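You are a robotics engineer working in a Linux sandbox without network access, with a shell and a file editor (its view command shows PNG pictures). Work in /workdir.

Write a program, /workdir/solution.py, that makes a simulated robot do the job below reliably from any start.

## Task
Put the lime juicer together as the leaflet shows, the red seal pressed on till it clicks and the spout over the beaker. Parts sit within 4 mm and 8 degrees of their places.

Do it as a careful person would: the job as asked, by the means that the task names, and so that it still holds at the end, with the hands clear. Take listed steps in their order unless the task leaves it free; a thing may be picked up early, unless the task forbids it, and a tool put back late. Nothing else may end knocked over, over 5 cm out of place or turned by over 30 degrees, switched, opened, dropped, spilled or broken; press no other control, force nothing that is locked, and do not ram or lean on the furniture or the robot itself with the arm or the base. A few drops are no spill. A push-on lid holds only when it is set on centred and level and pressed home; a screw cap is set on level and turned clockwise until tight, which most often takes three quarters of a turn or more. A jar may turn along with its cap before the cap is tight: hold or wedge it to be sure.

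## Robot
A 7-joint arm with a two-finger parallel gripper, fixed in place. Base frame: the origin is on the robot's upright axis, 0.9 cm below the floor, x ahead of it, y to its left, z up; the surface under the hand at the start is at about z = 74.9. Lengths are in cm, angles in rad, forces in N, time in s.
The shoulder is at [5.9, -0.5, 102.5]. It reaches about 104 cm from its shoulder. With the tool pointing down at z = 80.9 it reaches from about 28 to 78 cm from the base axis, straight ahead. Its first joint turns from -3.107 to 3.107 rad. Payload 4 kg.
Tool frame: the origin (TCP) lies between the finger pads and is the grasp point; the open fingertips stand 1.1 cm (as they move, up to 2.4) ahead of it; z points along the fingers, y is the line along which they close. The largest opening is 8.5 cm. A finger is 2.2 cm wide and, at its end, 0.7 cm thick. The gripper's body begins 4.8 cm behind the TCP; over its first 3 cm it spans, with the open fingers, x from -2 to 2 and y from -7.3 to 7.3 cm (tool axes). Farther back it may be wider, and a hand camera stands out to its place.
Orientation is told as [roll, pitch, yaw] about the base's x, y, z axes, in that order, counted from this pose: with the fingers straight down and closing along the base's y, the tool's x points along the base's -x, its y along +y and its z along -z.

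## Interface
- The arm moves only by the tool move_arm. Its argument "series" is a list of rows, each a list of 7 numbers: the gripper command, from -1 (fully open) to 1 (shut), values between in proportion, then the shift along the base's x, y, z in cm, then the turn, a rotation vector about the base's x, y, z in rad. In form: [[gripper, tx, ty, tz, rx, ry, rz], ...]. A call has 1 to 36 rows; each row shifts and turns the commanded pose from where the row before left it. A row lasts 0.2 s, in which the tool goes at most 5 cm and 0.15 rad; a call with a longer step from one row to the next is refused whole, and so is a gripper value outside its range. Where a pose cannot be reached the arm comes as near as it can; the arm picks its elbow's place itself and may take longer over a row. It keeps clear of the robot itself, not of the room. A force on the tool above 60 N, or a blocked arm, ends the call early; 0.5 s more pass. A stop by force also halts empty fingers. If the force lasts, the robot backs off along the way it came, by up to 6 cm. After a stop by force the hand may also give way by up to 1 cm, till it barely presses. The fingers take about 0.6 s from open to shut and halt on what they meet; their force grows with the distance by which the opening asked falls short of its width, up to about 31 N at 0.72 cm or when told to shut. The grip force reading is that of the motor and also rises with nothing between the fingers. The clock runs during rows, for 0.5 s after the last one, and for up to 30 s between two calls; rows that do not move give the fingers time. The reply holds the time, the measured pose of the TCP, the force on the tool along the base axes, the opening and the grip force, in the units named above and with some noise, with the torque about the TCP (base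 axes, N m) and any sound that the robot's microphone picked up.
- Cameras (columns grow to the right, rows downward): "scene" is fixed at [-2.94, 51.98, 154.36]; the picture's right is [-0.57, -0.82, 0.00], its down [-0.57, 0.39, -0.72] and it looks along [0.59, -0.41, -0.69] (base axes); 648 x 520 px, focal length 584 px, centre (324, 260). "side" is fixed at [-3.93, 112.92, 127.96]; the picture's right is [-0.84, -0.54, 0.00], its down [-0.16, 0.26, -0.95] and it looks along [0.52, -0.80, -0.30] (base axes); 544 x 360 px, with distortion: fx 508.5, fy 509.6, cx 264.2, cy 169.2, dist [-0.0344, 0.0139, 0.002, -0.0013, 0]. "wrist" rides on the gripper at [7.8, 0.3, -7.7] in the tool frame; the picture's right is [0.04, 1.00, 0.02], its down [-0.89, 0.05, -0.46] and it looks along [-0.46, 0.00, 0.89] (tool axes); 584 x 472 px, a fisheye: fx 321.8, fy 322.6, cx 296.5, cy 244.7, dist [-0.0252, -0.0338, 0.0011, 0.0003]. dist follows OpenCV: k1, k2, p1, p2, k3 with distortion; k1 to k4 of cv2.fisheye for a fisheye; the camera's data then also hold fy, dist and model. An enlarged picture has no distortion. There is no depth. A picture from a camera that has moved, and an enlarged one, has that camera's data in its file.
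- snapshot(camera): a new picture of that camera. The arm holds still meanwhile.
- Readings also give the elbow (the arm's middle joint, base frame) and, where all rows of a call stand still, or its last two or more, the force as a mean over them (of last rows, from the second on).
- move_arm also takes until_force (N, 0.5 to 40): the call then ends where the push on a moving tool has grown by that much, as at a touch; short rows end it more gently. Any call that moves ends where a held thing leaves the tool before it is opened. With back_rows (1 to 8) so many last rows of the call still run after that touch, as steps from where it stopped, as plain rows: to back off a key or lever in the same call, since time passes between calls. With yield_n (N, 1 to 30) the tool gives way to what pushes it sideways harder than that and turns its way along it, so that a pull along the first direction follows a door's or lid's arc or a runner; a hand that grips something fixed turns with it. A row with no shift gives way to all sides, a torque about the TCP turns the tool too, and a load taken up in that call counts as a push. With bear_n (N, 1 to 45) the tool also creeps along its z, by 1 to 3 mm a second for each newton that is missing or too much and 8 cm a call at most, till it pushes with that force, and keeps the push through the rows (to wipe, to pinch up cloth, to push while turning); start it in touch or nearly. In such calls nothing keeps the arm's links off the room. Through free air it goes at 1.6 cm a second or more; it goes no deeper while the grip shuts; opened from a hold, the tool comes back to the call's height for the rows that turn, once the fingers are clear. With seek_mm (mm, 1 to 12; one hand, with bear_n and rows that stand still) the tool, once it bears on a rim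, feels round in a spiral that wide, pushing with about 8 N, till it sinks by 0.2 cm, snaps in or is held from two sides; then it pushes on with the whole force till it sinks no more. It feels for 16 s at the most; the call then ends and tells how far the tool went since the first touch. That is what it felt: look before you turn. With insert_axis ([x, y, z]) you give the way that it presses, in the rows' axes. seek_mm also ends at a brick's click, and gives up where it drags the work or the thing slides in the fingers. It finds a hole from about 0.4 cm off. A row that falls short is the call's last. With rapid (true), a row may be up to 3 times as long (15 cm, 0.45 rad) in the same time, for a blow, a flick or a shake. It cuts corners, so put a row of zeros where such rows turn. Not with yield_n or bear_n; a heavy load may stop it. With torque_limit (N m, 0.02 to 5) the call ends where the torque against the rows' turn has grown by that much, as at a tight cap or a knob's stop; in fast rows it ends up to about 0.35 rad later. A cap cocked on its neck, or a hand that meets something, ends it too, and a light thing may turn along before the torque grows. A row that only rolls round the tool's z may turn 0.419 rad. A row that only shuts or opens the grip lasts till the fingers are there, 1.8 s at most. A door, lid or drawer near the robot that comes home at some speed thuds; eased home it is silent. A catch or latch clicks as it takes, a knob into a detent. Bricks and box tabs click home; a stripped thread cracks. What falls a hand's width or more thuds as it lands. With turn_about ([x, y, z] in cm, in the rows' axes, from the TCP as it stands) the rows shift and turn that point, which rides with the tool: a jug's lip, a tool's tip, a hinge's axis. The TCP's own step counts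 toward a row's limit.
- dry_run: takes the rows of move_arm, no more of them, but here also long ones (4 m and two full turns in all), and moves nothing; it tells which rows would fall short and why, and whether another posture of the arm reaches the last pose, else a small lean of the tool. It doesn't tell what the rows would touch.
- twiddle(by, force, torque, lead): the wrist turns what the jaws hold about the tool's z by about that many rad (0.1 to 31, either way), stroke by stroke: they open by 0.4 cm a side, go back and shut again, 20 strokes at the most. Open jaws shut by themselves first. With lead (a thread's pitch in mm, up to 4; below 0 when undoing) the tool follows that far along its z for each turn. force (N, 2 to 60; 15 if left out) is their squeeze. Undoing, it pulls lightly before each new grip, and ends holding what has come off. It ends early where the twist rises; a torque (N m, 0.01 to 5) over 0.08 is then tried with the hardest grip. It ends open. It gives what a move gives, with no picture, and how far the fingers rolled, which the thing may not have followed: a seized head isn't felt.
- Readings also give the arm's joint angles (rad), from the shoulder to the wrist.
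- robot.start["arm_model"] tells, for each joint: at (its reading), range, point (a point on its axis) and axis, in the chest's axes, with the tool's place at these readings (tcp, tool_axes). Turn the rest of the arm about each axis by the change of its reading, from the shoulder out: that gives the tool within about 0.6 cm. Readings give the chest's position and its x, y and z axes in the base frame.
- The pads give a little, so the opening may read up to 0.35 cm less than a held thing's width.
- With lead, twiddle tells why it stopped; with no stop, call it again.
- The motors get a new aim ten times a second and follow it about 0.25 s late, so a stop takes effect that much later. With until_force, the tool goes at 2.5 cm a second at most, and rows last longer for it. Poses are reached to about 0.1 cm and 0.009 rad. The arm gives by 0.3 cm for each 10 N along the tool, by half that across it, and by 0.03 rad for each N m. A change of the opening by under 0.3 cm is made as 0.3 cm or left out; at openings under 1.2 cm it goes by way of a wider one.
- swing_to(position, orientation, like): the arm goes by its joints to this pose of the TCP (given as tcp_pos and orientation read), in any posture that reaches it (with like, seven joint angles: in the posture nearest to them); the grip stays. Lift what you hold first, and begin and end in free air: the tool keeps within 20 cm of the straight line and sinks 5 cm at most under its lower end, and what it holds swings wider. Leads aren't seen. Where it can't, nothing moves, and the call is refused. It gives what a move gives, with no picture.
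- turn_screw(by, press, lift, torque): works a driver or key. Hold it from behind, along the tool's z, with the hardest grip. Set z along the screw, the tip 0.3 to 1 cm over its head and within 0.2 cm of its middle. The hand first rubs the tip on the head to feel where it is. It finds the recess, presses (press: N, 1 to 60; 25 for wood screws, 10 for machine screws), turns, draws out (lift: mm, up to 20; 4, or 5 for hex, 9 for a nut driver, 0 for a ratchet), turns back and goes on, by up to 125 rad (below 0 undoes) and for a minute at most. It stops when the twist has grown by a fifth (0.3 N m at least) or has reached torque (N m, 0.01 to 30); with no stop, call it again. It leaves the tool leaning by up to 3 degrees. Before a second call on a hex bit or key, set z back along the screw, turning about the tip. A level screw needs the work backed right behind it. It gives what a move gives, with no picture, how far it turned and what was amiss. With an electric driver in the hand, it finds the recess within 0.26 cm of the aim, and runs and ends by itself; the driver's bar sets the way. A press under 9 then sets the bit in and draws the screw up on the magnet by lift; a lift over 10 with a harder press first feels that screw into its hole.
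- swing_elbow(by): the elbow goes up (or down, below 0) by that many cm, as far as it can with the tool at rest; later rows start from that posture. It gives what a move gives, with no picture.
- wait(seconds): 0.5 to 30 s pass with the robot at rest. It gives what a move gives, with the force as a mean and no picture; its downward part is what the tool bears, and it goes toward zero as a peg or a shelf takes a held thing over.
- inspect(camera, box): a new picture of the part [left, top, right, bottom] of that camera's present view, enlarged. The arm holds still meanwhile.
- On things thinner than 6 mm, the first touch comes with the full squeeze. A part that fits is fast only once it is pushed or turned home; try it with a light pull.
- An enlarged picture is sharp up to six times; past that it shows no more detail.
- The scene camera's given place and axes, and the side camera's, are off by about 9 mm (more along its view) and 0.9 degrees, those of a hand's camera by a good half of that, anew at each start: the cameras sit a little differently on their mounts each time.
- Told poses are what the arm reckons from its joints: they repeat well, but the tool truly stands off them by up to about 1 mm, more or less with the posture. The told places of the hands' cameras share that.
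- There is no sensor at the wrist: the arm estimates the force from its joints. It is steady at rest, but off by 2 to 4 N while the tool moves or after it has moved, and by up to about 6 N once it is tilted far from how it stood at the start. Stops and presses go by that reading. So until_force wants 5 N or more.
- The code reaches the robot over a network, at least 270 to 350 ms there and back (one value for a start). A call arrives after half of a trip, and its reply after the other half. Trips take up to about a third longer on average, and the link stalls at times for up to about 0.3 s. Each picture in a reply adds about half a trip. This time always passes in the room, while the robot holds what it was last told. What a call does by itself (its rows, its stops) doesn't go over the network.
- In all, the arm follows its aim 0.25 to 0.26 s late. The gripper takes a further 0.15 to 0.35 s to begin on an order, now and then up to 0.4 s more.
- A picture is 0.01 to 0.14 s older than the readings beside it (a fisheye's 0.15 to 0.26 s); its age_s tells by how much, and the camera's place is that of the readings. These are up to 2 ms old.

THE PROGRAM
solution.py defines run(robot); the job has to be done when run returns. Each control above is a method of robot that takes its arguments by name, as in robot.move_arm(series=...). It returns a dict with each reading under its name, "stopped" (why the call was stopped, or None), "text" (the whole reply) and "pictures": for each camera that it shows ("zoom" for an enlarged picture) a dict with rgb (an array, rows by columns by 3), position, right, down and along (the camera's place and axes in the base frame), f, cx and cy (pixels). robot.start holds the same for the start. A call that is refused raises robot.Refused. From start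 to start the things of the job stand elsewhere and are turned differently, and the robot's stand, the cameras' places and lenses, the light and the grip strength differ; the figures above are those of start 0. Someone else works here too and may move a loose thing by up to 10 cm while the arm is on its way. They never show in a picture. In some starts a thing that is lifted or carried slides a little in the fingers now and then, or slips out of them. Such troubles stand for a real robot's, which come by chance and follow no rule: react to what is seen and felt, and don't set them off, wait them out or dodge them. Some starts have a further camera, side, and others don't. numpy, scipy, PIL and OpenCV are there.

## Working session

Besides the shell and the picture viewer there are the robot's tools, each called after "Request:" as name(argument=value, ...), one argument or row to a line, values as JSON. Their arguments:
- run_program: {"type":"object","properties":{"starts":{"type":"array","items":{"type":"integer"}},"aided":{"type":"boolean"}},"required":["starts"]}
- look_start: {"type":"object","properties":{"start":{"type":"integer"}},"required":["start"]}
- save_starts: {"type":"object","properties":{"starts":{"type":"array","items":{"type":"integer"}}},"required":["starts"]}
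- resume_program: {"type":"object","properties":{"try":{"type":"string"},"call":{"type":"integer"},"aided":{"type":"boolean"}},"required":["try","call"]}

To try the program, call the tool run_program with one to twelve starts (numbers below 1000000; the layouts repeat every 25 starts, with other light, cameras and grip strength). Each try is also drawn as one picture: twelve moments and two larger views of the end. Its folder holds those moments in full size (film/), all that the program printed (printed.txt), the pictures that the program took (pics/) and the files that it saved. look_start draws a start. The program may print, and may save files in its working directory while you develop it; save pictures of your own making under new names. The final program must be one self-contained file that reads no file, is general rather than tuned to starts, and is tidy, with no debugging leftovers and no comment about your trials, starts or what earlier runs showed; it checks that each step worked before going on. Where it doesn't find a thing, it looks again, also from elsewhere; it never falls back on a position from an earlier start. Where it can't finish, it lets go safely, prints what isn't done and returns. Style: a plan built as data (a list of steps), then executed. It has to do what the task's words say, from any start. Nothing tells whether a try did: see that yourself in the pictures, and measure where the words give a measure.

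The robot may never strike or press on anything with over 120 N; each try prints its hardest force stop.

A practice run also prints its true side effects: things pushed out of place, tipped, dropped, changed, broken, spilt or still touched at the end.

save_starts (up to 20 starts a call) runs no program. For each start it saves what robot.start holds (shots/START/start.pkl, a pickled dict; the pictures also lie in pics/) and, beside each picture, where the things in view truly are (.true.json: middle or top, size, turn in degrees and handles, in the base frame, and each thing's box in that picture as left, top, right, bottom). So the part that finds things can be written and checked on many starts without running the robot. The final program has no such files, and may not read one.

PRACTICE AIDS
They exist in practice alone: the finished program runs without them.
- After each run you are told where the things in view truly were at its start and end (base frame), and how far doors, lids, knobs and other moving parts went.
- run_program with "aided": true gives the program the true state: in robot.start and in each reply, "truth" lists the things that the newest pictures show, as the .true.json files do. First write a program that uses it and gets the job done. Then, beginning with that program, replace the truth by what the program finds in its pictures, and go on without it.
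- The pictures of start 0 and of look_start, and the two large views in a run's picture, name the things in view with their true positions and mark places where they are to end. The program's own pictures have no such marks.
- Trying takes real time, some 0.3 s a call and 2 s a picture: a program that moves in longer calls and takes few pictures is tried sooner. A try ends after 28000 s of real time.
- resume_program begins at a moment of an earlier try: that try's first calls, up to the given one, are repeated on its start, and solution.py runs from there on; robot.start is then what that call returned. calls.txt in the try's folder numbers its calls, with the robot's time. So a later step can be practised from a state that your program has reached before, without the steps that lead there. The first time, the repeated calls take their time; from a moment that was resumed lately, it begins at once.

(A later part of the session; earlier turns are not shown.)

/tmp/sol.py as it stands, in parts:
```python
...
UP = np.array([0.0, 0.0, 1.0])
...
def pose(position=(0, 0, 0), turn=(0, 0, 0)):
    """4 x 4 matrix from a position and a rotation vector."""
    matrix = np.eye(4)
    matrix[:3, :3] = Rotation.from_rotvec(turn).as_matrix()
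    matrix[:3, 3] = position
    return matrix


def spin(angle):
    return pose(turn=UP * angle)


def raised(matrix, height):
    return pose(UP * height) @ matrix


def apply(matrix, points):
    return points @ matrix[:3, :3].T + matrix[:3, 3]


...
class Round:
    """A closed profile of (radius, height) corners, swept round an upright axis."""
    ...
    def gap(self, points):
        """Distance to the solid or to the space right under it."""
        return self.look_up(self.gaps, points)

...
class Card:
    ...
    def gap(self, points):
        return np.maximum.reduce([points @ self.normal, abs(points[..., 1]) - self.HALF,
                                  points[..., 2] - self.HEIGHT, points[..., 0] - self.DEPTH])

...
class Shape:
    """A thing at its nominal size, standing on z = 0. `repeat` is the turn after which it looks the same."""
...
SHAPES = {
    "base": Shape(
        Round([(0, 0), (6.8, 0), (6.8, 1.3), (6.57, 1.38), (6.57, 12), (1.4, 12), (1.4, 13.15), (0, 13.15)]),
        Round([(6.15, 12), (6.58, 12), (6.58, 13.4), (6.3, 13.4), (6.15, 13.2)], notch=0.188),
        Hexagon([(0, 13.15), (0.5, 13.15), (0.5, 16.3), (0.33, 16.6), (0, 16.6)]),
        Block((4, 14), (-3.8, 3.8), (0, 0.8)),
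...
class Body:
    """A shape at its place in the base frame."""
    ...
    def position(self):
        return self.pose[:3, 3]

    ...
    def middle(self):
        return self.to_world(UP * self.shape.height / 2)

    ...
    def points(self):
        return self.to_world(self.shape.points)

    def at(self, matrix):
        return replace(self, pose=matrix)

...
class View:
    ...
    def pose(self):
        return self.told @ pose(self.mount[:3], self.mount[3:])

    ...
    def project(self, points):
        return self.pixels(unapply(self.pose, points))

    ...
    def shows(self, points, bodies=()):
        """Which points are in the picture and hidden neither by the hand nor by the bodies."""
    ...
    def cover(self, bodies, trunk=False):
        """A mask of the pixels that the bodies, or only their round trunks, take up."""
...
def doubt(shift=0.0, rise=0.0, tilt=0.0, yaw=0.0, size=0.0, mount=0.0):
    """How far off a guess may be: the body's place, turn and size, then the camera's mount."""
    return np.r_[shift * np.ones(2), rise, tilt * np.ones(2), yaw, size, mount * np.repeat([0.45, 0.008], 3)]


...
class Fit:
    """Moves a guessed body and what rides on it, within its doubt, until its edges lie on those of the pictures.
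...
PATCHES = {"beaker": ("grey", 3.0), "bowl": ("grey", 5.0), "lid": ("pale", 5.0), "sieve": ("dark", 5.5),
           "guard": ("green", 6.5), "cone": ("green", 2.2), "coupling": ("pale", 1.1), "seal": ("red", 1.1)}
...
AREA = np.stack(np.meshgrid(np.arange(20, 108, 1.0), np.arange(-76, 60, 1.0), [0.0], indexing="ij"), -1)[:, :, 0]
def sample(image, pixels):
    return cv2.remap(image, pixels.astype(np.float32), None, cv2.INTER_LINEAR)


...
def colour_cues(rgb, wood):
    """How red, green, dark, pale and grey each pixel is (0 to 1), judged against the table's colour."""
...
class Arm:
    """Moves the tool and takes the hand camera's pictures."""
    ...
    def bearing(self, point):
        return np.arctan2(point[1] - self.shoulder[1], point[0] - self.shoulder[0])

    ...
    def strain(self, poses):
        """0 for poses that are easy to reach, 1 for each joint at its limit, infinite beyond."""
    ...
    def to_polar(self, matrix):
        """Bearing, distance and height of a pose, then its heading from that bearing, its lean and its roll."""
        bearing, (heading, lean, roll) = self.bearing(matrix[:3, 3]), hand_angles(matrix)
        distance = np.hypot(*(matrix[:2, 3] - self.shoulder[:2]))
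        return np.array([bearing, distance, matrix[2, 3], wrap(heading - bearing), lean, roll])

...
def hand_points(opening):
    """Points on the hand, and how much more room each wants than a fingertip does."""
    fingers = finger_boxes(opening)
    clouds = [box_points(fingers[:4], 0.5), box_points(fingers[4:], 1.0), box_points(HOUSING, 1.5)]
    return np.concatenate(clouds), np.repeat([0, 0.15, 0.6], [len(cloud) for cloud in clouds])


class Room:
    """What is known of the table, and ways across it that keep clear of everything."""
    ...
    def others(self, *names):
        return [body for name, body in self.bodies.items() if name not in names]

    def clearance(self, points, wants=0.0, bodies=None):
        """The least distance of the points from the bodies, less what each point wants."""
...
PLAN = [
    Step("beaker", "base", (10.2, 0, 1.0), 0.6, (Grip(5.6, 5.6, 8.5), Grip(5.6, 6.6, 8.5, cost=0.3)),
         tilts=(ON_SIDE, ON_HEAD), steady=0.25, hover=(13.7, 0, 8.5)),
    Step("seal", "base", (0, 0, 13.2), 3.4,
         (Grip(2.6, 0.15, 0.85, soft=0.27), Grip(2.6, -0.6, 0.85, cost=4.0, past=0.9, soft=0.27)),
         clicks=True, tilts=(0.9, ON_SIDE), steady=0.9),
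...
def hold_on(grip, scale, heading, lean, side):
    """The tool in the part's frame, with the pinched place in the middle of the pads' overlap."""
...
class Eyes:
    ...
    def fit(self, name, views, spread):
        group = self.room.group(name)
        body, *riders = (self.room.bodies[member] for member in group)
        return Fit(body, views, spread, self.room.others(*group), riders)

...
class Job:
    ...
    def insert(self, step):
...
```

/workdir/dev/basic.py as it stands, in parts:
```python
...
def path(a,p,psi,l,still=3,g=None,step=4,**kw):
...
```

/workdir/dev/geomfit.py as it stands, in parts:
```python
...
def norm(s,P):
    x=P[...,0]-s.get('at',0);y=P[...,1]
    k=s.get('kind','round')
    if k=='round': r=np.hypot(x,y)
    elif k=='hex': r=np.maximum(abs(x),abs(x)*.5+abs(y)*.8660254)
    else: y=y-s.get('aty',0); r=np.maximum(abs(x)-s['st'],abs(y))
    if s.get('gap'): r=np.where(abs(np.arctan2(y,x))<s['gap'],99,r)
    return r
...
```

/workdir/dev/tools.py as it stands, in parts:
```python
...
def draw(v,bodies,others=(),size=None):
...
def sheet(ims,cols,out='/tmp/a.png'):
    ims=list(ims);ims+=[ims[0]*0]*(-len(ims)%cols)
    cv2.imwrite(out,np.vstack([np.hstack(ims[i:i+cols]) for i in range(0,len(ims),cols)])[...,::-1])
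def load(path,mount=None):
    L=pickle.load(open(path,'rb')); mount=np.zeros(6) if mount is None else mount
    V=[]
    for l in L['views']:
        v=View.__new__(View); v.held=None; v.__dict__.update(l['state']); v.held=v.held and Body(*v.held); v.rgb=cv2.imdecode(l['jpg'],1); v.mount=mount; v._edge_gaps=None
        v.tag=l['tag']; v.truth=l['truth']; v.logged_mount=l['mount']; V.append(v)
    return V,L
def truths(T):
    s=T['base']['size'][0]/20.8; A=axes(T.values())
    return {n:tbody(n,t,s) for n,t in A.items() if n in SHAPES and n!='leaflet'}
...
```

```bash
cd /workdir && cat dev/harness.py dev/trace.py dev/exp_slip.py dev/tools.py dev/ed.py; cat sm.sh hs.sh lg.sh show.py; ls runs; df -h . | tail -1
```

```text
# ---- dev harness
import sys, pickle, time, os
sys.path.insert(0, '/workdir/dev')
from basic import axes
np.set_printoptions(precision=2, suppress=True, linewidth=220)
LOG = []; TRUTH = {}
_dbg = open('debug.txt', 'w')
def dbg(*a): print(*a, file=_dbg, flush=True)
class Spy:
    def __init__(s, r):
        s.r = r; s.start = r.start; s.Refused = r.Refused; s.last = r.start; s.n = 0
        for t in r.start.get('truth') or []: TRUTH[t['name'].split()[-1]] = t
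    def __getattr__(s, name):
        def call(**k):
            s.n += 1
            try: r = getattr(s.r, name)(**k)
            except s.Refused as e: dbg('   REFUSED', name, e); raise
            for t in r.get('truth') or []: TRUTH[t['name'].split()[-1]] = t
            if 'tcp_pos' in r:
                s.last = r
                extra = [l for l in r['text'].split('\n') if l.split(':')[0] not in ('clock', 'tcp_pos', 'orientation', 'contact_force', 'mean force', 'wrist_torque', 'grip_width', 'grasp_force', 'joint angles', 'elbow', 'chest position', 'chest axes', 'stops so far', "joints allow a turn about the tool's z of")]
                dbg('   #%d' % s.n, name[:5], len(k.get('series', [])), {a: b for a, b in k.items() if a not in ('series', 'position', 'orientation', 'like')} or '', 't', r['clock'], np.array(r['tcp_pos']), 'F', np.round(r.get('mean force', r['contact_force']), 1), 'w', r['grip_width'], r['grasp_force'], 'q3', r['joint angles'][2], *extra)
            return r
        return call
_look = Arm.look
def look(self, points=None):
    v = _look(self, points)
    f = sys._getframe(1)
    v.index = len(LOG)
    LOG.append(dict(tag=f.f_code.co_name, jpg=cv2.imencode('.png', v.rgb)[1], state={k: (x and (x.name, x.pose, x.scale)) if k == 'held' else x for k, x in v.__dict__.items() if k not in ('rgb', 'mount')}, mount=self.mount.copy(), truth=dict(TRUTH)))
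    return v
Arm.look = look
def save(**extra): pickle.dump(dict(views=LOG, **extra), open('log.pkl', 'wb'))
def tbody(n, s=None):
    t = axes([TRUTH[n]])[n]
    return Body(n, pose([*t['c'][:2], t['z0']], UP * t['yaw']), s or TRUTH['base']['size'][0] / 20.8)
import traceback
def _d(a, b):
    w = np.degrees(turn_between(a, b))
    return '%s rot %s' % ((b - a)[:3, 3], w.round(1))
def _vs_truth(b):
    if b.name not in TRUTH or b.name == 'leaflet': return ''
    t = tbody(b.name, 1); r = b.shape.repeat
    return ' | vs truth %s' % (b.position - t.position) + (' yaw %.1f' % np.degrees(wrap(yaw_of(b.pose) - yaw_of(t.pose), r)) if r else '')
_fit = Fit.__init__
def fit_init(self, guess, views, *a, **k):
    _fit(self, guess, views, *a, **k)
    f = sys._getframe(1); names = []
    while f and len(names) < 3: names.append(f.f_code.co_name); f = f.f_back
    if 'find' in names or 'fit_any_way' in names: return
    dbg('FIT', guess.name, '<'.join(n for n in names if n not in ('fit', 'w')), 'views', [v.index for v in views], 'm %.2f/%.2f n %d' % (self.match, self.worst, self.seen), 'd', _d(guess.pose, self.body.pose), _vs_truth(self.body))
    for v in views: LOG[v.index].setdefault('fits', []).append((guess.name, self.body.pose, self.body.scale, guess.pose))
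Fit.__init__ = fit_init
def traced(owner, name, show=None):
    f = getattr(owner, name) if owner else globals()[name]
    def w(*a, **k):
        if not show: dbg('>>', name, *[getattr(x, 'part', '') for x in a[1:2]], 'cpu %.0f' % time.process_time())
        r = f(*a, **k)
        if show: dbg('>>', name, show(a, r))
        return r
    if owner: setattr(owner, name, w)
    else: globals()[name] = w
for _n in ('carry_out', 'pick', 'insert', 'release', 'press', 'check_seat', 'fetch', 'recover', 'put_down'):
    if hasattr(Job, _n): traced(Job, _n)
traced(Eyes, 'survey')
def _tt(b): t = TRUTH[b.name]; return 'middle %s tilt %.0f | truth %s tilt %d' % (b.middle, np.degrees(tilt_of(b.pose)), t['centre'], t['tilt'])
def _faw(a, r):
    for v in a[2]: LOG[v.index].setdefault('fits', []).append((r.body.name, r.body.pose, r.body.scale, a[0].pose))
    LOG[a[2][0].index]['hunt'] = [(b.name, b.pose, b.scale) for b in [a[0], *a[3]]]
    return 'views %s from %s m %.2f/%.2f %s' % ([v.index for v in a[2]], a[0].middle, r.match, r.worst, _tt(r.body))
traced(None, 'fit_any_way', _faw)
traced(Eyes, 'examine', lambda a, r: r and _tt(r))
traced(Survey, 'spots', lambda a, r: [(q - TRUTH[a[1]]['centre']).round(1).tolist() for q in r])
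traced(None, 'best_rest', lambda a, r: 'tool %s %s tilt %.2f' % (r[0][:3, 3], hand_angles(r[0]), tilt_of(a[0].arm.load_at(r[0]).pose)))
traced(Job, 'lower', lambda a, r: r)
traced(Survey, 'find', lambda a, r: '%s %.2f %s' % (a[1], r[0], r[1] and (str(r[1].position) + _vs_truth(r[1]))))
traced(None, 'best_grasp', lambda a, g: g and 'cost %.2f %s lean %.2f pick %s place %s' % (g.cost, g.grip, hand_angles(g.hold)[1], np.array([*vars(g.pick).values()]), np.array([*vars(g.place).values()])))
def _tinit(self, *a):
    Exception.__init__(self, *a); dbg('!! TROUBLE', *a)
Trouble.__init__ = _tinit
_run = run
def run(robot):
    spy = Spy(robot)
    try: _run(spy)
    except Exception:
        dbg(traceback.format_exc()); print(traceback.format_exc()[-400:])
    save(truth=dict(TRUTH)); dbg('END cpu %.0f' % time.process_time())
    for t in TRUTH.values(): dbg('T', t)
    b = tbody('base') if 'base' in TRUTH else None
    if b:
        out = []
        for st in PLAN:
            if st.part not in TRUTH: continue
            p = tbody(st.part); d = p.position - b.to_world(np.array(st.seat)); tw = np.degrees(wrap(yaw_of(p.pose) - yaw_of(b.pose), max(st.period, np.pi / 3))) if st.period else 0
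            out.append('%s %.2f/%+.2f/%d/%d' % (st.part[:4], np.hypot(*d[:2]), d[2], TRUTH[st.part]['tilt'], tw))
        dbg('RESULT', ' '.join(out))
# ---- experiment: the whole job, with each part let go once somewhere on its way
DROPS = {'beaker', 'seal', 'bowl', 'sieve', 'coupling', 'cone', 'guard', 'lid'}
ATTEMPTS = 6
_travel = Room.travel
def travel(room, goal):
    arm = room.arm
    if not (arm.held and arm.held.name in DROPS): return _travel(room, goal)
    DROPS.remove(arm.held.name); rng = np.random.default_rng(int(abs(arm.pose[0, 3]) * 1000))
    poses = [m for leg in room._best_route(goal) if leg for m in leg + leg[-1:]][:33]
    k = int(rng.integers(0, max(len(poses) - 3, 1))); w = arm.opening
    trail = [arm.aim, *poses[:k + 3]] + [poses[:k + 3][-1]] * 2
    rows = [[arm.command if i < k else max(1 - 2 * (w + .8) / 8.5, -1), *(b - a)[:3, 3], *turn_between(a, b)] for i, (a, b) in enumerate(zip(trail, trail[1:]))]
    arm.robot.move_arm(series=np.array(rows).tolist()); arm.aim = trail[-1]; dbg('DROP', arm.held.name, k, len(poses))
    r = dict(arm.robot.move_arm(series=[[arm.command, 0, 0, 0, 0, 0, 0]] * 5)); r['stopped'] = 'the held thing left the tool'; arm._note(r)
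Room.travel = travel
import sys,glob,pickle,time,numpy as np,cv2
sys.path.insert(0,'/workdir/dev')
from basic import axes,tool_R
open('/tmp/sol.py','w').write(''.join(open(f).read() for f in sorted(glob.glob('/workdir/dev/src/p*.py'))))
sys.path.insert(0,'/tmp')
from sol import *
import sol
np.set_printoptions(precision=3,suppress=True,linewidth=200)
def mkview(l,mount):
    T=np.eye(4);T[:3,:3]=tool_R(l['ori']);T[:3,3]=l['tcp']; return View(l['pic'],T,l['w'],mount)
def tbody(n,t,s): return Body(n,pose([*t['c'][:2],t['z0']],UP*t['yaw']),s)
def draw(v,bodies,others=(),size=None):
    im=v.rgb.copy()
    for b in bodies:
        o=Outline(v,b,[],[x for x in list(bodies)+list(others) if x is not b]); o.pixels=v.project(b.to_world(o.points))
        if not len(o.points): continue
        off,st=v.nearest_edges(o.pixels,o.normals,1.2)
        for u,w,d,s in zip(o.pixels,o.weights,off,st):
            if w>.2: cv2.circle(im,tuple(np.round(u*16).astype(int)),20 if w==1 else 10,(0,255,255) if abs(d)<1.2 and s>.3 else (255,0,255),-1,cv2.LINE_AA,4)
    im=np.pad(im,((0,584-im.shape[0]),(0,0),(0,0)))
    return im if size is None else cv2.resize(im,(size,size),interpolation=cv2.INTER_AREA)
def sheet(ims,cols,out='/tmp/a.png'):
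    ims=list(ims);ims+=[ims[0]*0]*(-len(ims)%cols)
    cv2.imwrite(out,np.vstack([np.hstack(ims[i:i+cols]) for i in range(0,len(ims),cols)])[...,::-1])
def load(path,mount=None):
    L=pickle.load(open(path,'rb')); mount=np.zeros(6) if mount is None else mount
    V=[]
    for l in L['views']:
        v=View.__new__(View); v.held=None; v.__dict__.update(l['state']); v.held=v.held and Body(*v.held); v.rgb=cv2.imdecode(l['jpg'],1); v.mount=mount; v._edge_gaps=None
        v.tag=l['tag']; v.truth=l['truth']; v.logged_mount=l['mount']; V.append(v)
    return V,L
def truths(T):
    s=T['base']['size'][0]/20.8; A=axes(T.values())
    return {n:tbody(n,t,s) for n,t in A.items() if n in SHAPES and n!='leaflet'}
CAP={int(p.split('start')[1].split('/')[0]):p for p in sorted(glob.glob('/workdir/runs/0*_start1??/log.pkl')) if p.split('/')[3][:3] in('008','009','010')}
def show(run,idx,cols=3,size=None,plain=False):
    V,L=load(glob.glob('/workdir/runs/%s*/log.pkl'%run)[0]); ims=[]
    for i in idx:
        v=V[i]; v.mount=L['views'][-1]['mount']; F={f[0]:Body(*f[:3]) for f in L['views'][i].get('fits',[])}
        im=draw(v,[] if plain else list(F.values()),size=size); cv2.putText(im,'%d %s'%(i,v.tag),(5,15),0,.5,(255,255,0),1); ims.append(im)
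    sheet(ims,cols)
def sub(path, old, new):
    s = open(path).read()
    assert s.count(old) == 1, (path, old, s.count(old))
    open(path, 'w').write(s.replace(old, new))
def cut(path, start, end, new):
    """replace from start marker up to (not including) end marker"""
    s = open(path).read()
    assert s.count(start) == 1, (path, start, s.count(start))
    a = s.index(start); b = s.index(end, a + 1) if end else len(s)
    open(path, 'w').write(s[:a] + new + s[b:])
p1, p2, p3, p4, p5, p6 = ['/workdir/dev/src/' + n for n in ('p1_shapes.py', 'p2_vision.py', 'p3_search.py', 'p4_arm.py', 'p5_plan.py', 'p6_job.py')]
#!/bin/bash
for d in /workdir/runs/$1*; do echo "== $(basename $d) $(grep '^END' $d/debug.txt) $(grep '^RESULT' $d/debug.txt)"; awk '/>> carry_out/{s=$3} /TROUBLE|REFUSED|Error|heard: [^s]|>> put_down|>> spots|>> fit_any|>> examine|>> best_rest/{sub(/.*q3 [-0-9.]*/,""); print "   " s ":" substr($0,1,150)} />> lower/{if($3>.4&&s!="cone")print "   " s ": blocked " $3}' $d/debug.txt; done
#!/bin/bash
for d in /workdir/runs/$1*; do echo "== $(basename $d) $(grep '^END' $d/debug.txt)"; grep "^DROP\|TROUBLE\|Error\|>> spots\|>> fit_any\|>> examine\|>> best_rest\|examine views\|examine<" $d/debug.txt | grep -v "slipped out\|examine None" | sed 's/  */ /g; s/>> //; s/fit_any_way views/faw/; s/from \[[^]]*\]//; s/middle //; s/ d \[.*//; s/<[a-z_<>]*//' | cut -c1-130 | head -${N:-60}; done
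#!/bin/bash
# usage: lg.sh run from-pattern [to-pattern]
sed -n "/$2/,${3:+/}${3:-\$}${3:+/}p" /workdir/runs/$1*/debug.txt | sed 's/stopped in row \([0-9]*\): the force on the tool changed by as much.*tool got/TOUCH \1/; s/until_force/uf/; s/  */ /g; s/\[ /[/g; s/ move_//' | grep -v '^ File\|~~~\|^ r = f' | cut -c1-${W:-190}
import sys; sys.path.insert(0,'/workdir/dev')
from tools import *
idx=[int(a) for a in sys.argv[2:] if a.isdigit()]
show(sys.argv[1],idx,cols=min(len(idx),3 if len(idx)<7 else 4),size=None if len(idx)<4 else 440,plain='p' in sys.argv)
003_start0
004_start1
005_start11
006_start11
007_start11
008_start100
008_start101
008_start117
009_start102
009_start103
009_start104
009_start105
009_start106
009_start107
009_start108
009_start109
009_start110
009_start111
009_start112
009_start113
010_start114
010_start115
010_start116
010_start118
010_start119
010_start120
010_start121
010_start122
010_start123
010_start124
011_start113
012_start113
013_start113
014_start113
015_start104
015_start106
015_start113
015_start117
016_start100
016_start101
016_start102
016_start103
016_start105
016_start106
016_start107
016_start108
016_start109
016_start110
017_start111
017_start112
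017_start114
017_start115
017_start116
017_start119
018_start111
018_start112
018_start114
018_start116
/dev/vda        252G  4.3G   77G   6% /
```

```bash
cd /workdir && N=60 ./hs.sh 018_start111 | cut -c1-220
```

```text
== 018_start111 END cpu 209
DROP beaker 5 17
spots [[0.1, -0.8, 0.4], [-0.4, 7.2, 12.3], [-2.9, -0.8, 12.3]]
faw [19, 20]  m 0.61/0.60 [ 54.54 -36.08 76.39] tilt 90 | truth [54.5, -36.1, 76.4] tilt 90
FIT beaker examine views [19, 20, 21] m 0.55/0.48 n 324
FIT beaker examine views [19, 20, 21] m 0.50/0.43 n 321
examine [ 54.54 -36.09 76.39] tilt 90 | truth [54.5, -36.1, 76.4] tilt 90
best_rest tool [ 54.06 -17.82 81.09] [1.31 1.15 0. ] tilt 0.12
faw [25, 26]  m 0.67/0.65 [ 53.85 -18.47 77.79] tilt 0 | truth [53.9, -18.5, 77.8] tilt 0
FIT beaker examine views [25, 26, 27] m 0.66/0.61 n 474
FIT beaker examine views [25, 26, 27] m 0.59/0.55 n 306
examine [ 53.86 -18.47 77.84] tilt 0 | truth [53.9, -18.5, 77.8] tilt 0
DROP seal 3 18
spots [[0.0, 0.1, 0.8], [42.3, 25.5, 2.8], [30.8, -92.4, 0.8]]
faw [46, 47]  m 0.83/0.83 [55.07 33.53 74.05] tilt 0 | truth [55.1, 33.5, 74.0] tilt 0
examine [55.06 33.52 74.03] tilt 0 | truth [55.1, 33.5, 74.0] tilt 0
spots [[-0.5, 1.4, 1.3], [3.0, -5.3, -8.3], [-1.8, -4.1, -12.6]]
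faw [60, 61]  m 0.73/0.74 [56.89 5.72 87.4 ] tilt 1 | truth [56.9, 5.7, 87.4] tilt 0
examine [56.89 5.72 87.4 ] tilt 1 | truth [56.9, 5.7, 87.4] tilt 0
DROP bowl 15 21
spots [[0.6, 1.9, -1.9], [-40.4, -35.3, -1.9], [0.3, -6.8, 7.7]]
faw [76, 77]  m 0.63/0.63 [61.18 18.68 79.57] tilt 54 | truth [60.8, 17.7, 81.0] tilt 54
examine [61.18 18.68 79.57] tilt 54 | truth [60.8, 17.7, 81.0] tilt 54
best_rest tool [53.7 26.59 78.38] [-0.52 -0.55 0. ] tilt 0.02
faw [81, 82]  m 0.72/0.72 [55.95 31.99 75.63] tilt 1 | truth [57.5, 31.1, 75.7] tilt 0
examine [55.93 32. 75.67] tilt 0 | truth [57.5, 31.1, 75.7] tilt 0
DROP sieve 2 21
spots [[-0.2, -0.0, -0.3], [-43.7, 13.5, 4.0], [42.9, 25.0, 13.6]]
faw [101, 102]  m 0.76/0.75 [ 64.12 -30.1 75.11] tilt 0 | truth [64.1, -30.1, 75.1] tilt 0
examine [ 64.12 -30.1 75.13] tilt 0 | truth [64.1, -30.1, 75.1] tilt 0
DROP coupling 8 15
spots [[0.3, -0.4, 2.2], [2.8, -0.6, 15.2], [5.8, -11.1, 15.2]]
faw [121, 122]  m 0.79/0.80 [32.78 36.09 74.59] tilt 91 | truth [32.8, 36.0, 74.6] tilt 90
FIT coupling examine views [121, 122, 123] m 0.79/0.78 n 258
FIT coupling examine views [121, 122, 123] m 0.69/0.67 n 265
examine [32.78 36.11 74.61] tilt 90 | truth [32.8, 36.0, 74.6] tilt 90
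!! TROUBLE the hand cannot get at the coupling
spots [[0.3, -0.4, 2.2], [2.8, -0.6, 15.2], [5.8, -11.1, 15.2]]
faw [130, 131]  m 0.82/0.82 [32.76 36.08 74.59] tilt 88 | truth [32.8, 36.0, 74.6] tilt 90
FIT coupling examine views [130, 131, 132] m 0.81/0.77 n 261
FIT coupling examine views [130, 131, 132] m 0.69/0.69 n 267
examine [32.77 36.07 74.6 ] tilt 89 | truth [32.8, 36.0, 74.6] tilt 90
!! TROUBLE the hand cannot get at the coupling
spots [[0.3, -0.4, 2.2], [2.8, -0.6, 15.2], [45.1, -105.4, 4.5]]
faw [139, 140]  m 0.80/0.81 [32.77 36.08 74.56] tilt 88 | truth [32.8, 36.0, 74.6] tilt 90
FIT coupling examine views [139, 140, 141] m 0.76/0.73 n 261
FIT coupling examine views [139, 140, 141] m 0.66/0.65 n 267
examine [32.78 36.09 74.6 ] tilt 89 | truth [32.8, 36.0, 74.6] tilt 90
!! TROUBLE the hand cannot get at the coupling
spots [[0.3, -0.4, 2.2], [2.8, -0.6, 15.2], [6.1, -11.1, 15.2]]
faw [148, 149]  m 0.77/0.75 [32.76 36.11 74.59] tilt 92 | truth [32.8, 36.0, 74.6] tilt 90
FIT coupling examine views [148, 149, 150] m 0.75/0.76 n 258
FIT coupling examine views [148, 149, 150] m 0.67/0.64 n 263
examine [32.76 36.1 74.57] tilt 90 | truth [32.8, 36.0, 74.6] tilt 90
!! TROUBLE the hand cannot get at the coupling
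spots [[0.3, -0.4, 2.2], [2.8, -0.6, 15.2], [6.1, -11.1, 15.2]]
faw [157, 158]  m 0.78/0.76 [32.77 36.11 74.61] tilt 91 | truth [32.8, 36.0, 74.6] tilt 90
FIT coupling examine views [157, 158, 159] m 0.79/0.76 n 259
FIT coupling examine views [157, 158, 159] m 0.70/0.69 n 265
examine [32.78 36.09 74.58] tilt 90 | truth [32.8, 36.0, 74.6] tilt 90
!! TROUBLE the hand cannot get at the coupling
```

```bash
cd /workdir && cat dev/t_grasp.py | head -40; cat > dev/t_lying.py <<'EOF'
import sys; sys.path.insert(0,'/workdir/dev')
from tools import *
class FakeRobot:
    def __init__(s,n): s.start=pickle.load(open('/workdir/shots/%d/start.pkl'%n,'rb'))
def setup(run,idx,start):
    V,L=load(glob.glob('/workdir/runs/%s*/log.pkl'%run)[0])
    arm=Arm(FakeRobot(start%25)); room=Room(arm)
    H=L['views'][idx]['hunt']
    for b in H[1:]: room.bodies[b[0]]=Body(*b)
    f=L['views'][idx]['fits'][0]; part=Body(*f[:3]); room.bodies[part.name]=part
    room.table=room.bodies['base'].position[2]; room.scale=room.bodies['base'].scale
    return V,L,arm,room,part
if __name__=='__main__':
    V,L,arm,room,part=setup('018_start111',121,111)
    step=[s for s in PLAN if s.part==part.name][0]
    print(part.pose, room.table, arm.bearing(part.middle), {n:b.middle.round(1).tolist() for n,b in room.bodies.items()})
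    print(part.points[:,2].min()-room.table)
    for grip in step.grips:
      for lean in np.arange(-1.8,2.3,.15):
        hold=hold_on(grip,part.scale,grip.heading,lean,0)
        for k in range(6):
            tool=part.pose@spin(k*np.pi/3)@hold
            p=arm.to_polar(tool)
            if abs(p[5])<.22:
                pts,w=hand_points(round(grip.width*part.scale+.7,1)); c=apply(tool,pts)
                print(grip.width,'%.2f'%lean,k,p.round(2),'strain',arm.strain(tool),arm.strain(raised(tool,7)),'table %.2f'%((c[:,2]-w).min()-room.table),'free %.2f'%room.clearance(c,w,room.others(part.name)),'self %.2f'%(part.at(part.pose@spin(k*np.pi/3)).gap(c)-w).min())
EOF
python dev/t_lying.py | cut -c1-200
```

```text
import sys; sys.path.insert(0,'/workdir/dev')
from tools import *
from types import SimpleNamespace as NS
def one(s):
    mount,r,R=pickle.load(open('/tmp/det%d.pkl'%s,'rb'))
    arm=Arm(NS(start=pickle.load(open('/workdir/shots/%d/start.pkl'%(s-100),'rb')))); room=Room(arm); room.bodies=R; room.table=r.table; room.scale=r.scale
    out='%d'%s; t0=time.time()
    for st in PLAN:
        p=R[st.part]; goal=R['base'].pose@pose(np.array(st.seat)*r.scale)
        g=best_grasp(room,st,p,goal); tag=''
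        if g is None: g=best_grasp(room,st,p); tag='RELAY'
        if g is None: out+=' %s NONE'%st.part
        else: out+=' | %s%s %.1f l%.2f h%.1f,%.1f o%.1f'%(st.part[:3],tag,g.cost,hand_angles(g.hold)[1],arm.to_polar(p.pose@spin(g.pick.turn)@g.hold)[3],arm.to_polar(goal@spin(g.place.turn)@g.hold)[3],g.pick.opening-g.grip.width*r.scale)+('*' if g.grip.cost else '')
        R[st.part]=p.at(goal)
    return out+' t%.0f'%(time.time()-t0)
if __name__=='__main__':
    from multiprocessing import Pool
    for o in Pool(2).imap(one,[int(a) for a in sys.argv[1:]] or sorted(CAP)): print(o.replace('l0.00 ','').replace('l-0.00 ','').replace(' o2.0',''),flush=True)
[[ 0.7    0.416  0.58  31.846]
 [ 0.507  0.282 -0.814 37.398]
 [-0.503  0.864 -0.014 74.608]
 [ 0.     0.     0.     1.   ]] 73.58466088843947 0.9326892510118128 {'base': [56.9, 5.7, 81.9], 'leaflet': [74.7, 16.3, 86.2], 'beaker': [54.9, -4.2, 78.8], 'seal': [56.9, 5.7, 87.3], 'bowl': [56.9, 
-0.020178705333705693
2.3 -1.80 2 [ 0.93 44.9  73.84  1.26 -0.22  0.  ] strain [0.] [0.] table -2.31 free -0.09 self -0.15
2.3 -1.65 2 [ 0.93 44.95 73.97  1.26 -0.07  0.  ] strain [0.] [0.] table -2.06 free 0.00 self 0.21
2.3 -1.50 2 [ 0.93 44.93 73.98  1.26  0.08  0.  ] strain [0.] [0.] table -2.07 free 0.00 self 0.29
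2.3 -1.35 2 [ 0.92 44.83 73.84  1.26  0.23  0.  ] strain [0.063] [0.015] table -2.32 free 0.00 self 0.19
2.3 -1.20 2 [ 0.92 44.74 73.74  1.27  0.38  0.  ] strain [0.312] [0.15] table -2.47 free -0.01 self 0.00
2.3 -1.05 2 [ 0.91 44.66 73.67  1.28  0.53  0.  ] strain [0.598] [0.363] table -2.53 free 0.00 self 0.27
2.3 -0.90 2 [ 0.91 44.6  73.63  1.28  0.68  0.  ] strain [0.86] [0.584] table -2.49 free 0.00 self 0.31
2.3 -0.75 2 [ 0.9  44.56 73.64  1.28  0.83  0.01] strain [1.071] [0.783] table -2.36 free 0.00 self 0.36
2.3 -0.60 2 [ 0.9  44.53 73.69  1.28  0.98  0.01] strain [inf] [0.964] table -2.14 free 0.00 self 0.30
2.3 -0.45 2 [ 0.9  44.52 73.77  1.28  1.13  0.01] strain [inf] [inf] table -1.96 free -0.60 self 0.30
2.3 -0.30 2 [ 0.9  44.53 73.89  1.28  1.28  0.01] strain [inf] [inf] table -3.38 free -0.60 self 0.32
2.3 -0.15 2 [ 0.9  44.55 74.04  1.26  1.43  0.03] strain [inf] [inf] table -4.70 free -0.60 self 0.30
2.3 0.15 5 [ 0.9  44.55 75.27 -1.88 -1.43 -0.03] strain [0.094] [0.09] table -8.45 free -0.60 self 0.32
2.3 0.30 5 [ 0.9  44.53 75.58 -1.87 -1.28 -0.01] strain [0.08] [0.064] table -6.74 free -0.60 self 0.32
2.3 0.45 5 [ 0.9  44.52 75.86 -1.86 -1.13 -0.01] strain [0.069] [0.038] table -4.90 free -0.60 self 0.32
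2.3 0.60 5 [ 0.9  44.53 76.09 -1.86 -0.98 -0.01] strain [0.054] [0.014] table -2.95 free 0.00 self 0.30
2.3 0.75 5 [ 0.9  44.56 76.27 -1.86 -0.83 -0.01] strain [0.03] [0.] table -0.94 free 0.00 self 0.34
2.3 0.90 5 [ 0.91 44.6  76.4  -1.86 -0.68 -0.  ] strain [0.003] [0.] table 0.27 free 0.04 self 0.30
2.3 1.05 5 [ 0.91 44.66 76.47 -1.87 -0.53 -0.  ] strain [0.] [0.] table 0.27 free 0.06 self 0.32
2.3 1.20 5 [ 0.92 44.74 76.48 -1.87 -0.38 -0.  ] strain [0.] [0.] table 0.27 free 0.00 self 0.32
2.3 1.35 5 [ 0.92 44.83 76.43 -1.88 -0.23 -0.  ] strain [0.] [0.] table 0.28 free 0.00 self 0.32
2.3 1.50 5 [ 0.93 44.93 76.33 -1.88 -0.08 -0.  ] strain [0.005] [0.012] table 0.28 free 0.00 self 0.34
2.3 1.65 5 [ 0.93 44.95 76.34 -1.88  0.07 -0.  ] strain [0.118] [0.104] table 0.30 free 0.00 self 0.32
2.3 1.80 5 [ 0.93 44.9  76.44 -1.88  0.22 -0.  ] strain [0.288] [0.234] table 0.29 free 0.00 self 0.32
2.3 1.95 5 [ 0.93 44.86 76.49 -1.88  0.37 -0.  ] strain [0.449] [0.367] table 0.28 free 0.00 self 0.32
2.3 2.10 5 [ 0.92 44.83 76.47 -1.87  0.52 -0.  ] strain [0.58] [0.483] table 0.27 free 0.00 self 0.34
2.3 2.25 5 [ 0.92 44.81 76.4  -1.87  0.67 -0.  ] strain [0.679] [0.579] table 0.26 free 0.00 self 0.30
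```

```bash
cd /workdir && python dev/t_lying.py | sed -n 5p; python show.py 018_start111 121 122 123
```

```text
-0.020178705333705693
```

View /tmp/a.png

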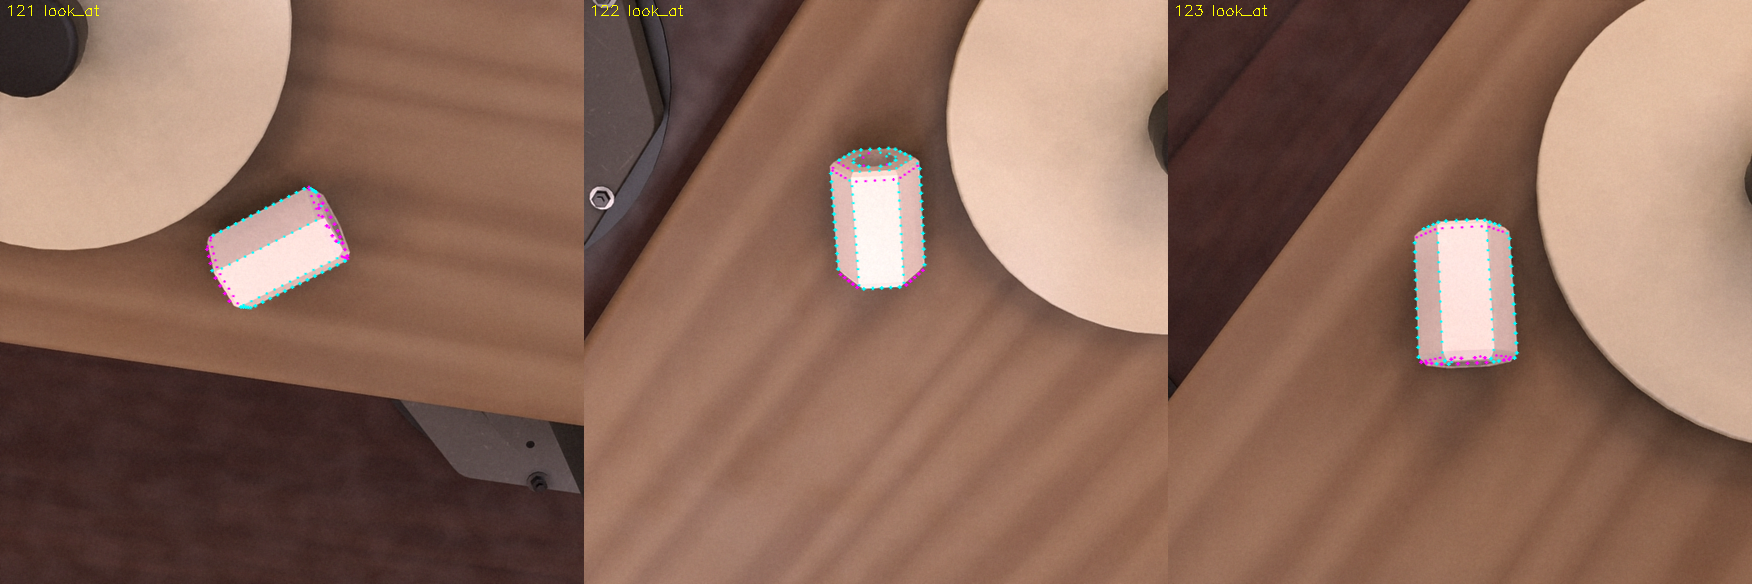

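```bash
cd /workdir && cat > dev/t_hunt.py <<'EOF'
import sys; sys.path.insert(0,'/workdir/dev')
from tools import *
def one(path):
    V,L=load(path); out=[]
    for v in V: v.mount=L['views'][-1]['mount']
    ov=[v for v in V if v.tag=='overview'][:5]
    from types import SimpleNamespace as NS
    for i,l in enumerate(L['views']):
        if 'hunt' not in l: continue
        H=[Body(*b) for b in l['hunt']]; f=Body(*l['fits'][0][:3])
        table=[b for b in H if b.name=='base'][0].position[2]
        mid=AREA[20:62,36:106].reshape(-1,3)+UP*table
        wood=np.median(sample(ov[2].rgb,ov[2].project(mid[ov[2].shows(mid)])[None]),(0,1))
        tint=[]
        for v in V[i:i+2]:
            m=v.cover([f]); tint.append((colour_cues(v.rgb,wood)[PATCHES[f.name][0]]*m).sum()/(m.sum()+1))
        t=np.array(V[i+1].truth[f.name]['centre']); fit=Fit(f,V[i:i+2],doubt(.2,.2,.06,.15),H[1:])
        out.append('%s %d %s m %.2f/%.2f n %d tint %s err %.1f tilt %d'%(path[-20:-8],i,f.name,fit.match,fit.worst,fit.seen,np.round(tint,2),np.linalg.norm(t-f.middle),V[i+1].truth[f.name]['tilt']))
    return out
if __name__=='__main__':
    from multiprocessing import Pool
    for o in Pool(2).imap(one,sorted(glob.glob('/workdir/runs/%s*/log.pkl'%sys.argv[1]))): print('\n'.join(o))
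EOF
python dev/t_hunt.py 018 2>&1 | grep -v Warn
```

```text
  for k in range(DIRECTIONS)]).astype(np.float16)
018_start111 19 beaker m 0.61/0.60 n 223 tint [0.53 0.46] err 0.1 tilt 90
018_start111 25 beaker m 0.67/0.65 n 313 tint [0.51 0.35] err 0.1 tilt 0
018_start111 46 seal m 0.83/0.83 n 170 tint [0.94 0.94] err 0.1 tilt 0
018_start111 60 seal m 0.73/0.74 n 134 tint [0.84 0.86] err 0.0 tilt 0
018_start111 76 bowl m 0.63/0.63 n 760 tint [0.19 0.17] err 1.8 tilt 54
018_start111 81 bowl m 0.72/0.72 n 734 tint [0.57 0.71] err 1.8 tilt 0
018_start111 101 sieve m 0.76/0.75 n 547 tint [0.93 0.91] err 0.0 tilt 0
018_start111 121 coupling m 0.79/0.79 n 174 tint [0.97 0.91] err 0.1 tilt 90
018_start111 130 coupling m 0.82/0.82 n 173 tint [0.97 0.9 ] err 0.1 tilt 90
018_start111 139 coupling m 0.80/0.81 n 175 tint [0.95 0.9 ] err 0.1 tilt 90
018_start111 148 coupling m 0.77/0.75 n 174 tint [0.97 0.91] err 0.1 tilt 90
018_start111 157 coupling m 0.77/0.75 n 174 tint [0.97 0.88] err 0.1 tilt 90
018_start112 19 beaker m 0.60/0.52 n 231 tint [0.65 0.65] err 0.1 tilt 90
018_start112 25 beaker m 0.69/0.67 n 314 tint [0.58 0.47] err 0.1 tilt 0
018_start112 46 seal m 0.63/0.60 n 164 tint [0.82 0.93] err 14.4 tilt 0
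018_start112 69 bowl m 0.65/0.63 n 717 tint [0.9  0.93] err 1.8 tilt 0
018_start112 89 sieve m 0.75/0.74 n 553 tint [0.98 0.98] err 0.1 tilt 0
018_start112 109 coupling m 0.74/0.73 n 172 tint [0.58 0.55] err 0.1 tilt 90
018_start112 115 coupling m 0.76/0.76 n 173 tint [0.75 0.61] err 0.2 tilt 90
018_start112 121 coupling m 0.68/0.54 n 217 tint [0.39 0.31] err 0.1 tilt 0
018_start112 142 cone m 0.43/0.36 n 257 tint [1.   0.99] err 0.2 tilt 0
018_start112 144 cone m 0.37/0.32 n 199 tint [0.04 0.  ] err 14.1 tilt 0
018_start112 146 cone m 0.15/0.08 n 267 tint [0.   0.04] err 17.9 tilt 0
018_start112 153 cone m 0.40/0.24 n 283 tint [0.97 0.98] err 0.2 tilt 0
018_start112 155 cone m 0.16/0.14 n 134 tint [0.01 0.  ] err 59.4 tilt 0
018_start112 157 cone m 0.26/0.31 n 132 tint [0. 0.] err 91.3 tilt 0
018_start112 164 cone m 0.40/0.21 n 286 tint [0.98 0.97] err 0.1 tilt 0
018_start112 166 cone m 0.21/0.17 n 251 tint [0.01 0.01] err 61.9 tilt 0
018_start112 168 cone m 0.20/0.22 n 276 tint [0.02 0.12] err 39.3 tilt 0
018_start112 175 cone m 0.41/0.35 n 254 tint [1.   0.99] err 0.3 tilt 0
018_start112 177 cone m 0.15/0.09 n 264 tint [0.   0.14] err 18.2 tilt 0
018_start112 179 cone m 0.33/0.36 n 135 tint [0. 0.] err 14.1 tilt 0
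018_start112 186 cone m 0.50/0.43 n 279 tint [0.97 0.98] err 0.1 tilt 0
018_start114 18 beaker m 0.66/0.65 n 316 tint [0.82 0.77] err 0.1 tilt 0
018_start114 29 beaker m 0.48/0.38 n 201 tint [0.96 0.95] err 0.1 tilt 90
018_start114 38 beaker m 0.46/0.42 n 198 tint [0.97 0.95] err 0.1 tilt 90
018_start114 47 beaker m 0.50/0.45 n 202 tint [0.97 0.95] err 0.1 tilt 90
018_start114 56 beaker m 0.48/0.34 n 205 tint [0.97 0.94] err 0.2 tilt 90
018_start116 27 beaker m 0.59/0.59 n 235 tint [0.75 0.74] err 0.1 tilt 90
018_start116 33 beaker m 0.68/0.65 n 315 tint [0.67 0.62] err 0.1 tilt 0
018_start116 54 seal m 0.49/0.51 n 67 tint [0. 0.] err 18.0 tilt 0
```

```bash
cd /workdir && cat > /tmp/c.py <<'EOF'
import sys; sys.path.insert(0,'/workdir/dev')
from tools import *
V,L=load('/workdir/runs/018_start112/log.pkl'); ims=[]
for i in (142,143,164,165):
    v=V[i]; v.mount=L['views'][-1]['mount']; b=Body(*L['views'][i]['fits'][0][:3]); c=v.project(b.middle).astype(int)
    for bs in ([],[b]): ims.append(cv2.resize(draw(v,bs)[c[1]-150:c[1]+150,c[0]-150:c[0]+150],(450,450)))
sheet(ims,4)
EOF
python /tmp/c.py
```

```text
(no output)
```

View /tmp/a.png

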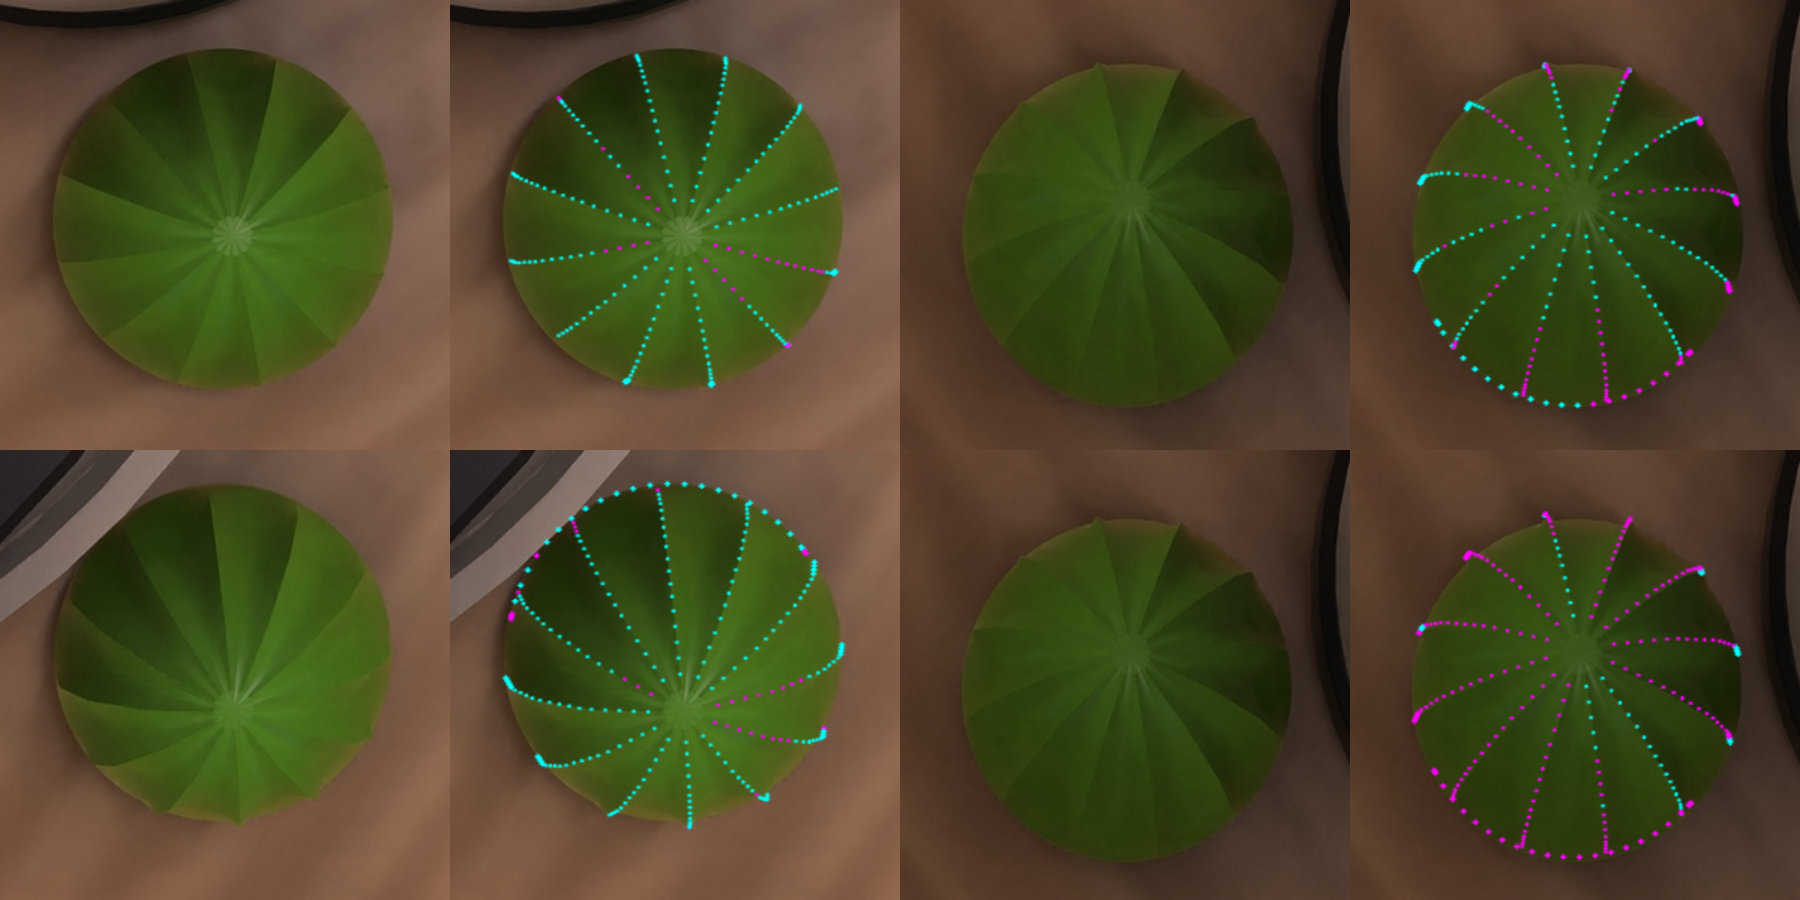

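```bash
cd /workdir && cat > /tmp/c.py <<'EOF'
import sys; sys.path.insert(0,'/workdir/dev')
from tools import *
ribs=SHAPES['cone'].solids[1]
def var(r,z,sm): return Shape(Round([(0,.03),(2.8,.03),(r,z),(2.25,1.97),(1.85,2.9),(1.2,3.87),(0,4.5)],smooth=sm),ribs,repeat=np.pi/6)
VARS=[var(2.78,.7,(2,3,4,5)),var(2.78,.7,(3,4,5)),var(2.79,.45,(3,4,5)),var(2.76,.6,(3,4,5)),var(2.8,.3,(3,4,5))]
def one(path):
    V,L=load(path); out=[]
    for v in V: v.mount=L['views'][-1]['mount']
    for i,l in enumerate(L['views']):
        F=[Body(*f[:3]) for f in l.get('fits',[]) if f[0]=='cone']
        if not F: continue
        T=truths(V[i].truth)
        if V[i].held is None and np.linalg.norm(T['cone'].position-F[-1].position)>1: continue
        if V[i].held: continue
        others=[b for n,b in T.items() if n not in('cone','coupling')]
        row=[]
        for s in VARS:
            SHAPES['cone']=s; f=Fit(F[-1],[V[i]],doubt(.1,.03,0,.05),others); row.append([f.match,np.linalg.norm((f.body.position-T['cone'].position)[:2])])
        out.append(row)
    return np.array(out)
if __name__=='__main__':
    from multiprocessing import Pool
    P=sorted(glob.glob('/workdir/runs/016*/log.pkl'))+['/workdir/runs/018_start112/log.pkl']
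    for p,o in zip(P,Pool(2).imap(one,P)):
        if len(o): print(p[-12:-8],len(o),'mean',o[...,0].mean(0).round(2),'min',o[...,0].min(0).round(2),'err',o[...,1].mean(0).round(3))
EOF
python /tmp/c.py 2>&1 | grep -v "Warn\|astype"
```

```text
t100 5 mean [0.63 0.56 0.56 0.54 0.57] min [0.52 0.44 0.4  0.38 0.4 ] err [0.108 0.109 0.109 0.109 0.109]
t101 5 mean [0.62 0.56 0.56 0.54 0.57] min [0.49 0.41 0.4  0.37 0.39] err [0.063 0.063 0.063 0.064 0.063]
t102 5 mean [0.67 0.57 0.56 0.55 0.57] min [0.64 0.46 0.44 0.44 0.44] err [0.104 0.103 0.104 0.105 0.104]
t103 5 mean [0.64 0.58 0.58 0.56 0.58] min [0.54 0.47 0.45 0.42 0.45] err [0.038 0.039 0.038 0.038 0.038]
t106 5 mean [0.55 0.49 0.49 0.48 0.5 ] min [0.48 0.41 0.4  0.39 0.4 ] err [0.085 0.084 0.084 0.084 0.084]
t107 5 mean [0.53 0.47 0.48 0.47 0.49] min [0.4  0.31 0.3  0.29 0.29] err [0.067 0.069 0.067 0.067 0.066]
t108 5 mean [0.54 0.48 0.48 0.47 0.49] min [0.39 0.3  0.3  0.28 0.3 ] err [0.066 0.066 0.067 0.066 0.067]
t109 5 mean [0.57 0.5  0.5  0.49 0.51] min [0.52 0.4  0.38 0.36 0.37] err [0.079 0.079 0.078 0.078 0.078]
t110 5 mean [0.55 0.5  0.5  0.49 0.51] min [0.36 0.31 0.27 0.28 0.26] err [0.067 0.051 0.067 0.082 0.06 ]
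t112 14 mean [0.52 0.43 0.43 0.42 0.44] min [0.35 0.3  0.3  0.29 0.3 ] err [0.122 0.122 0.121 0.121 0.121]
```

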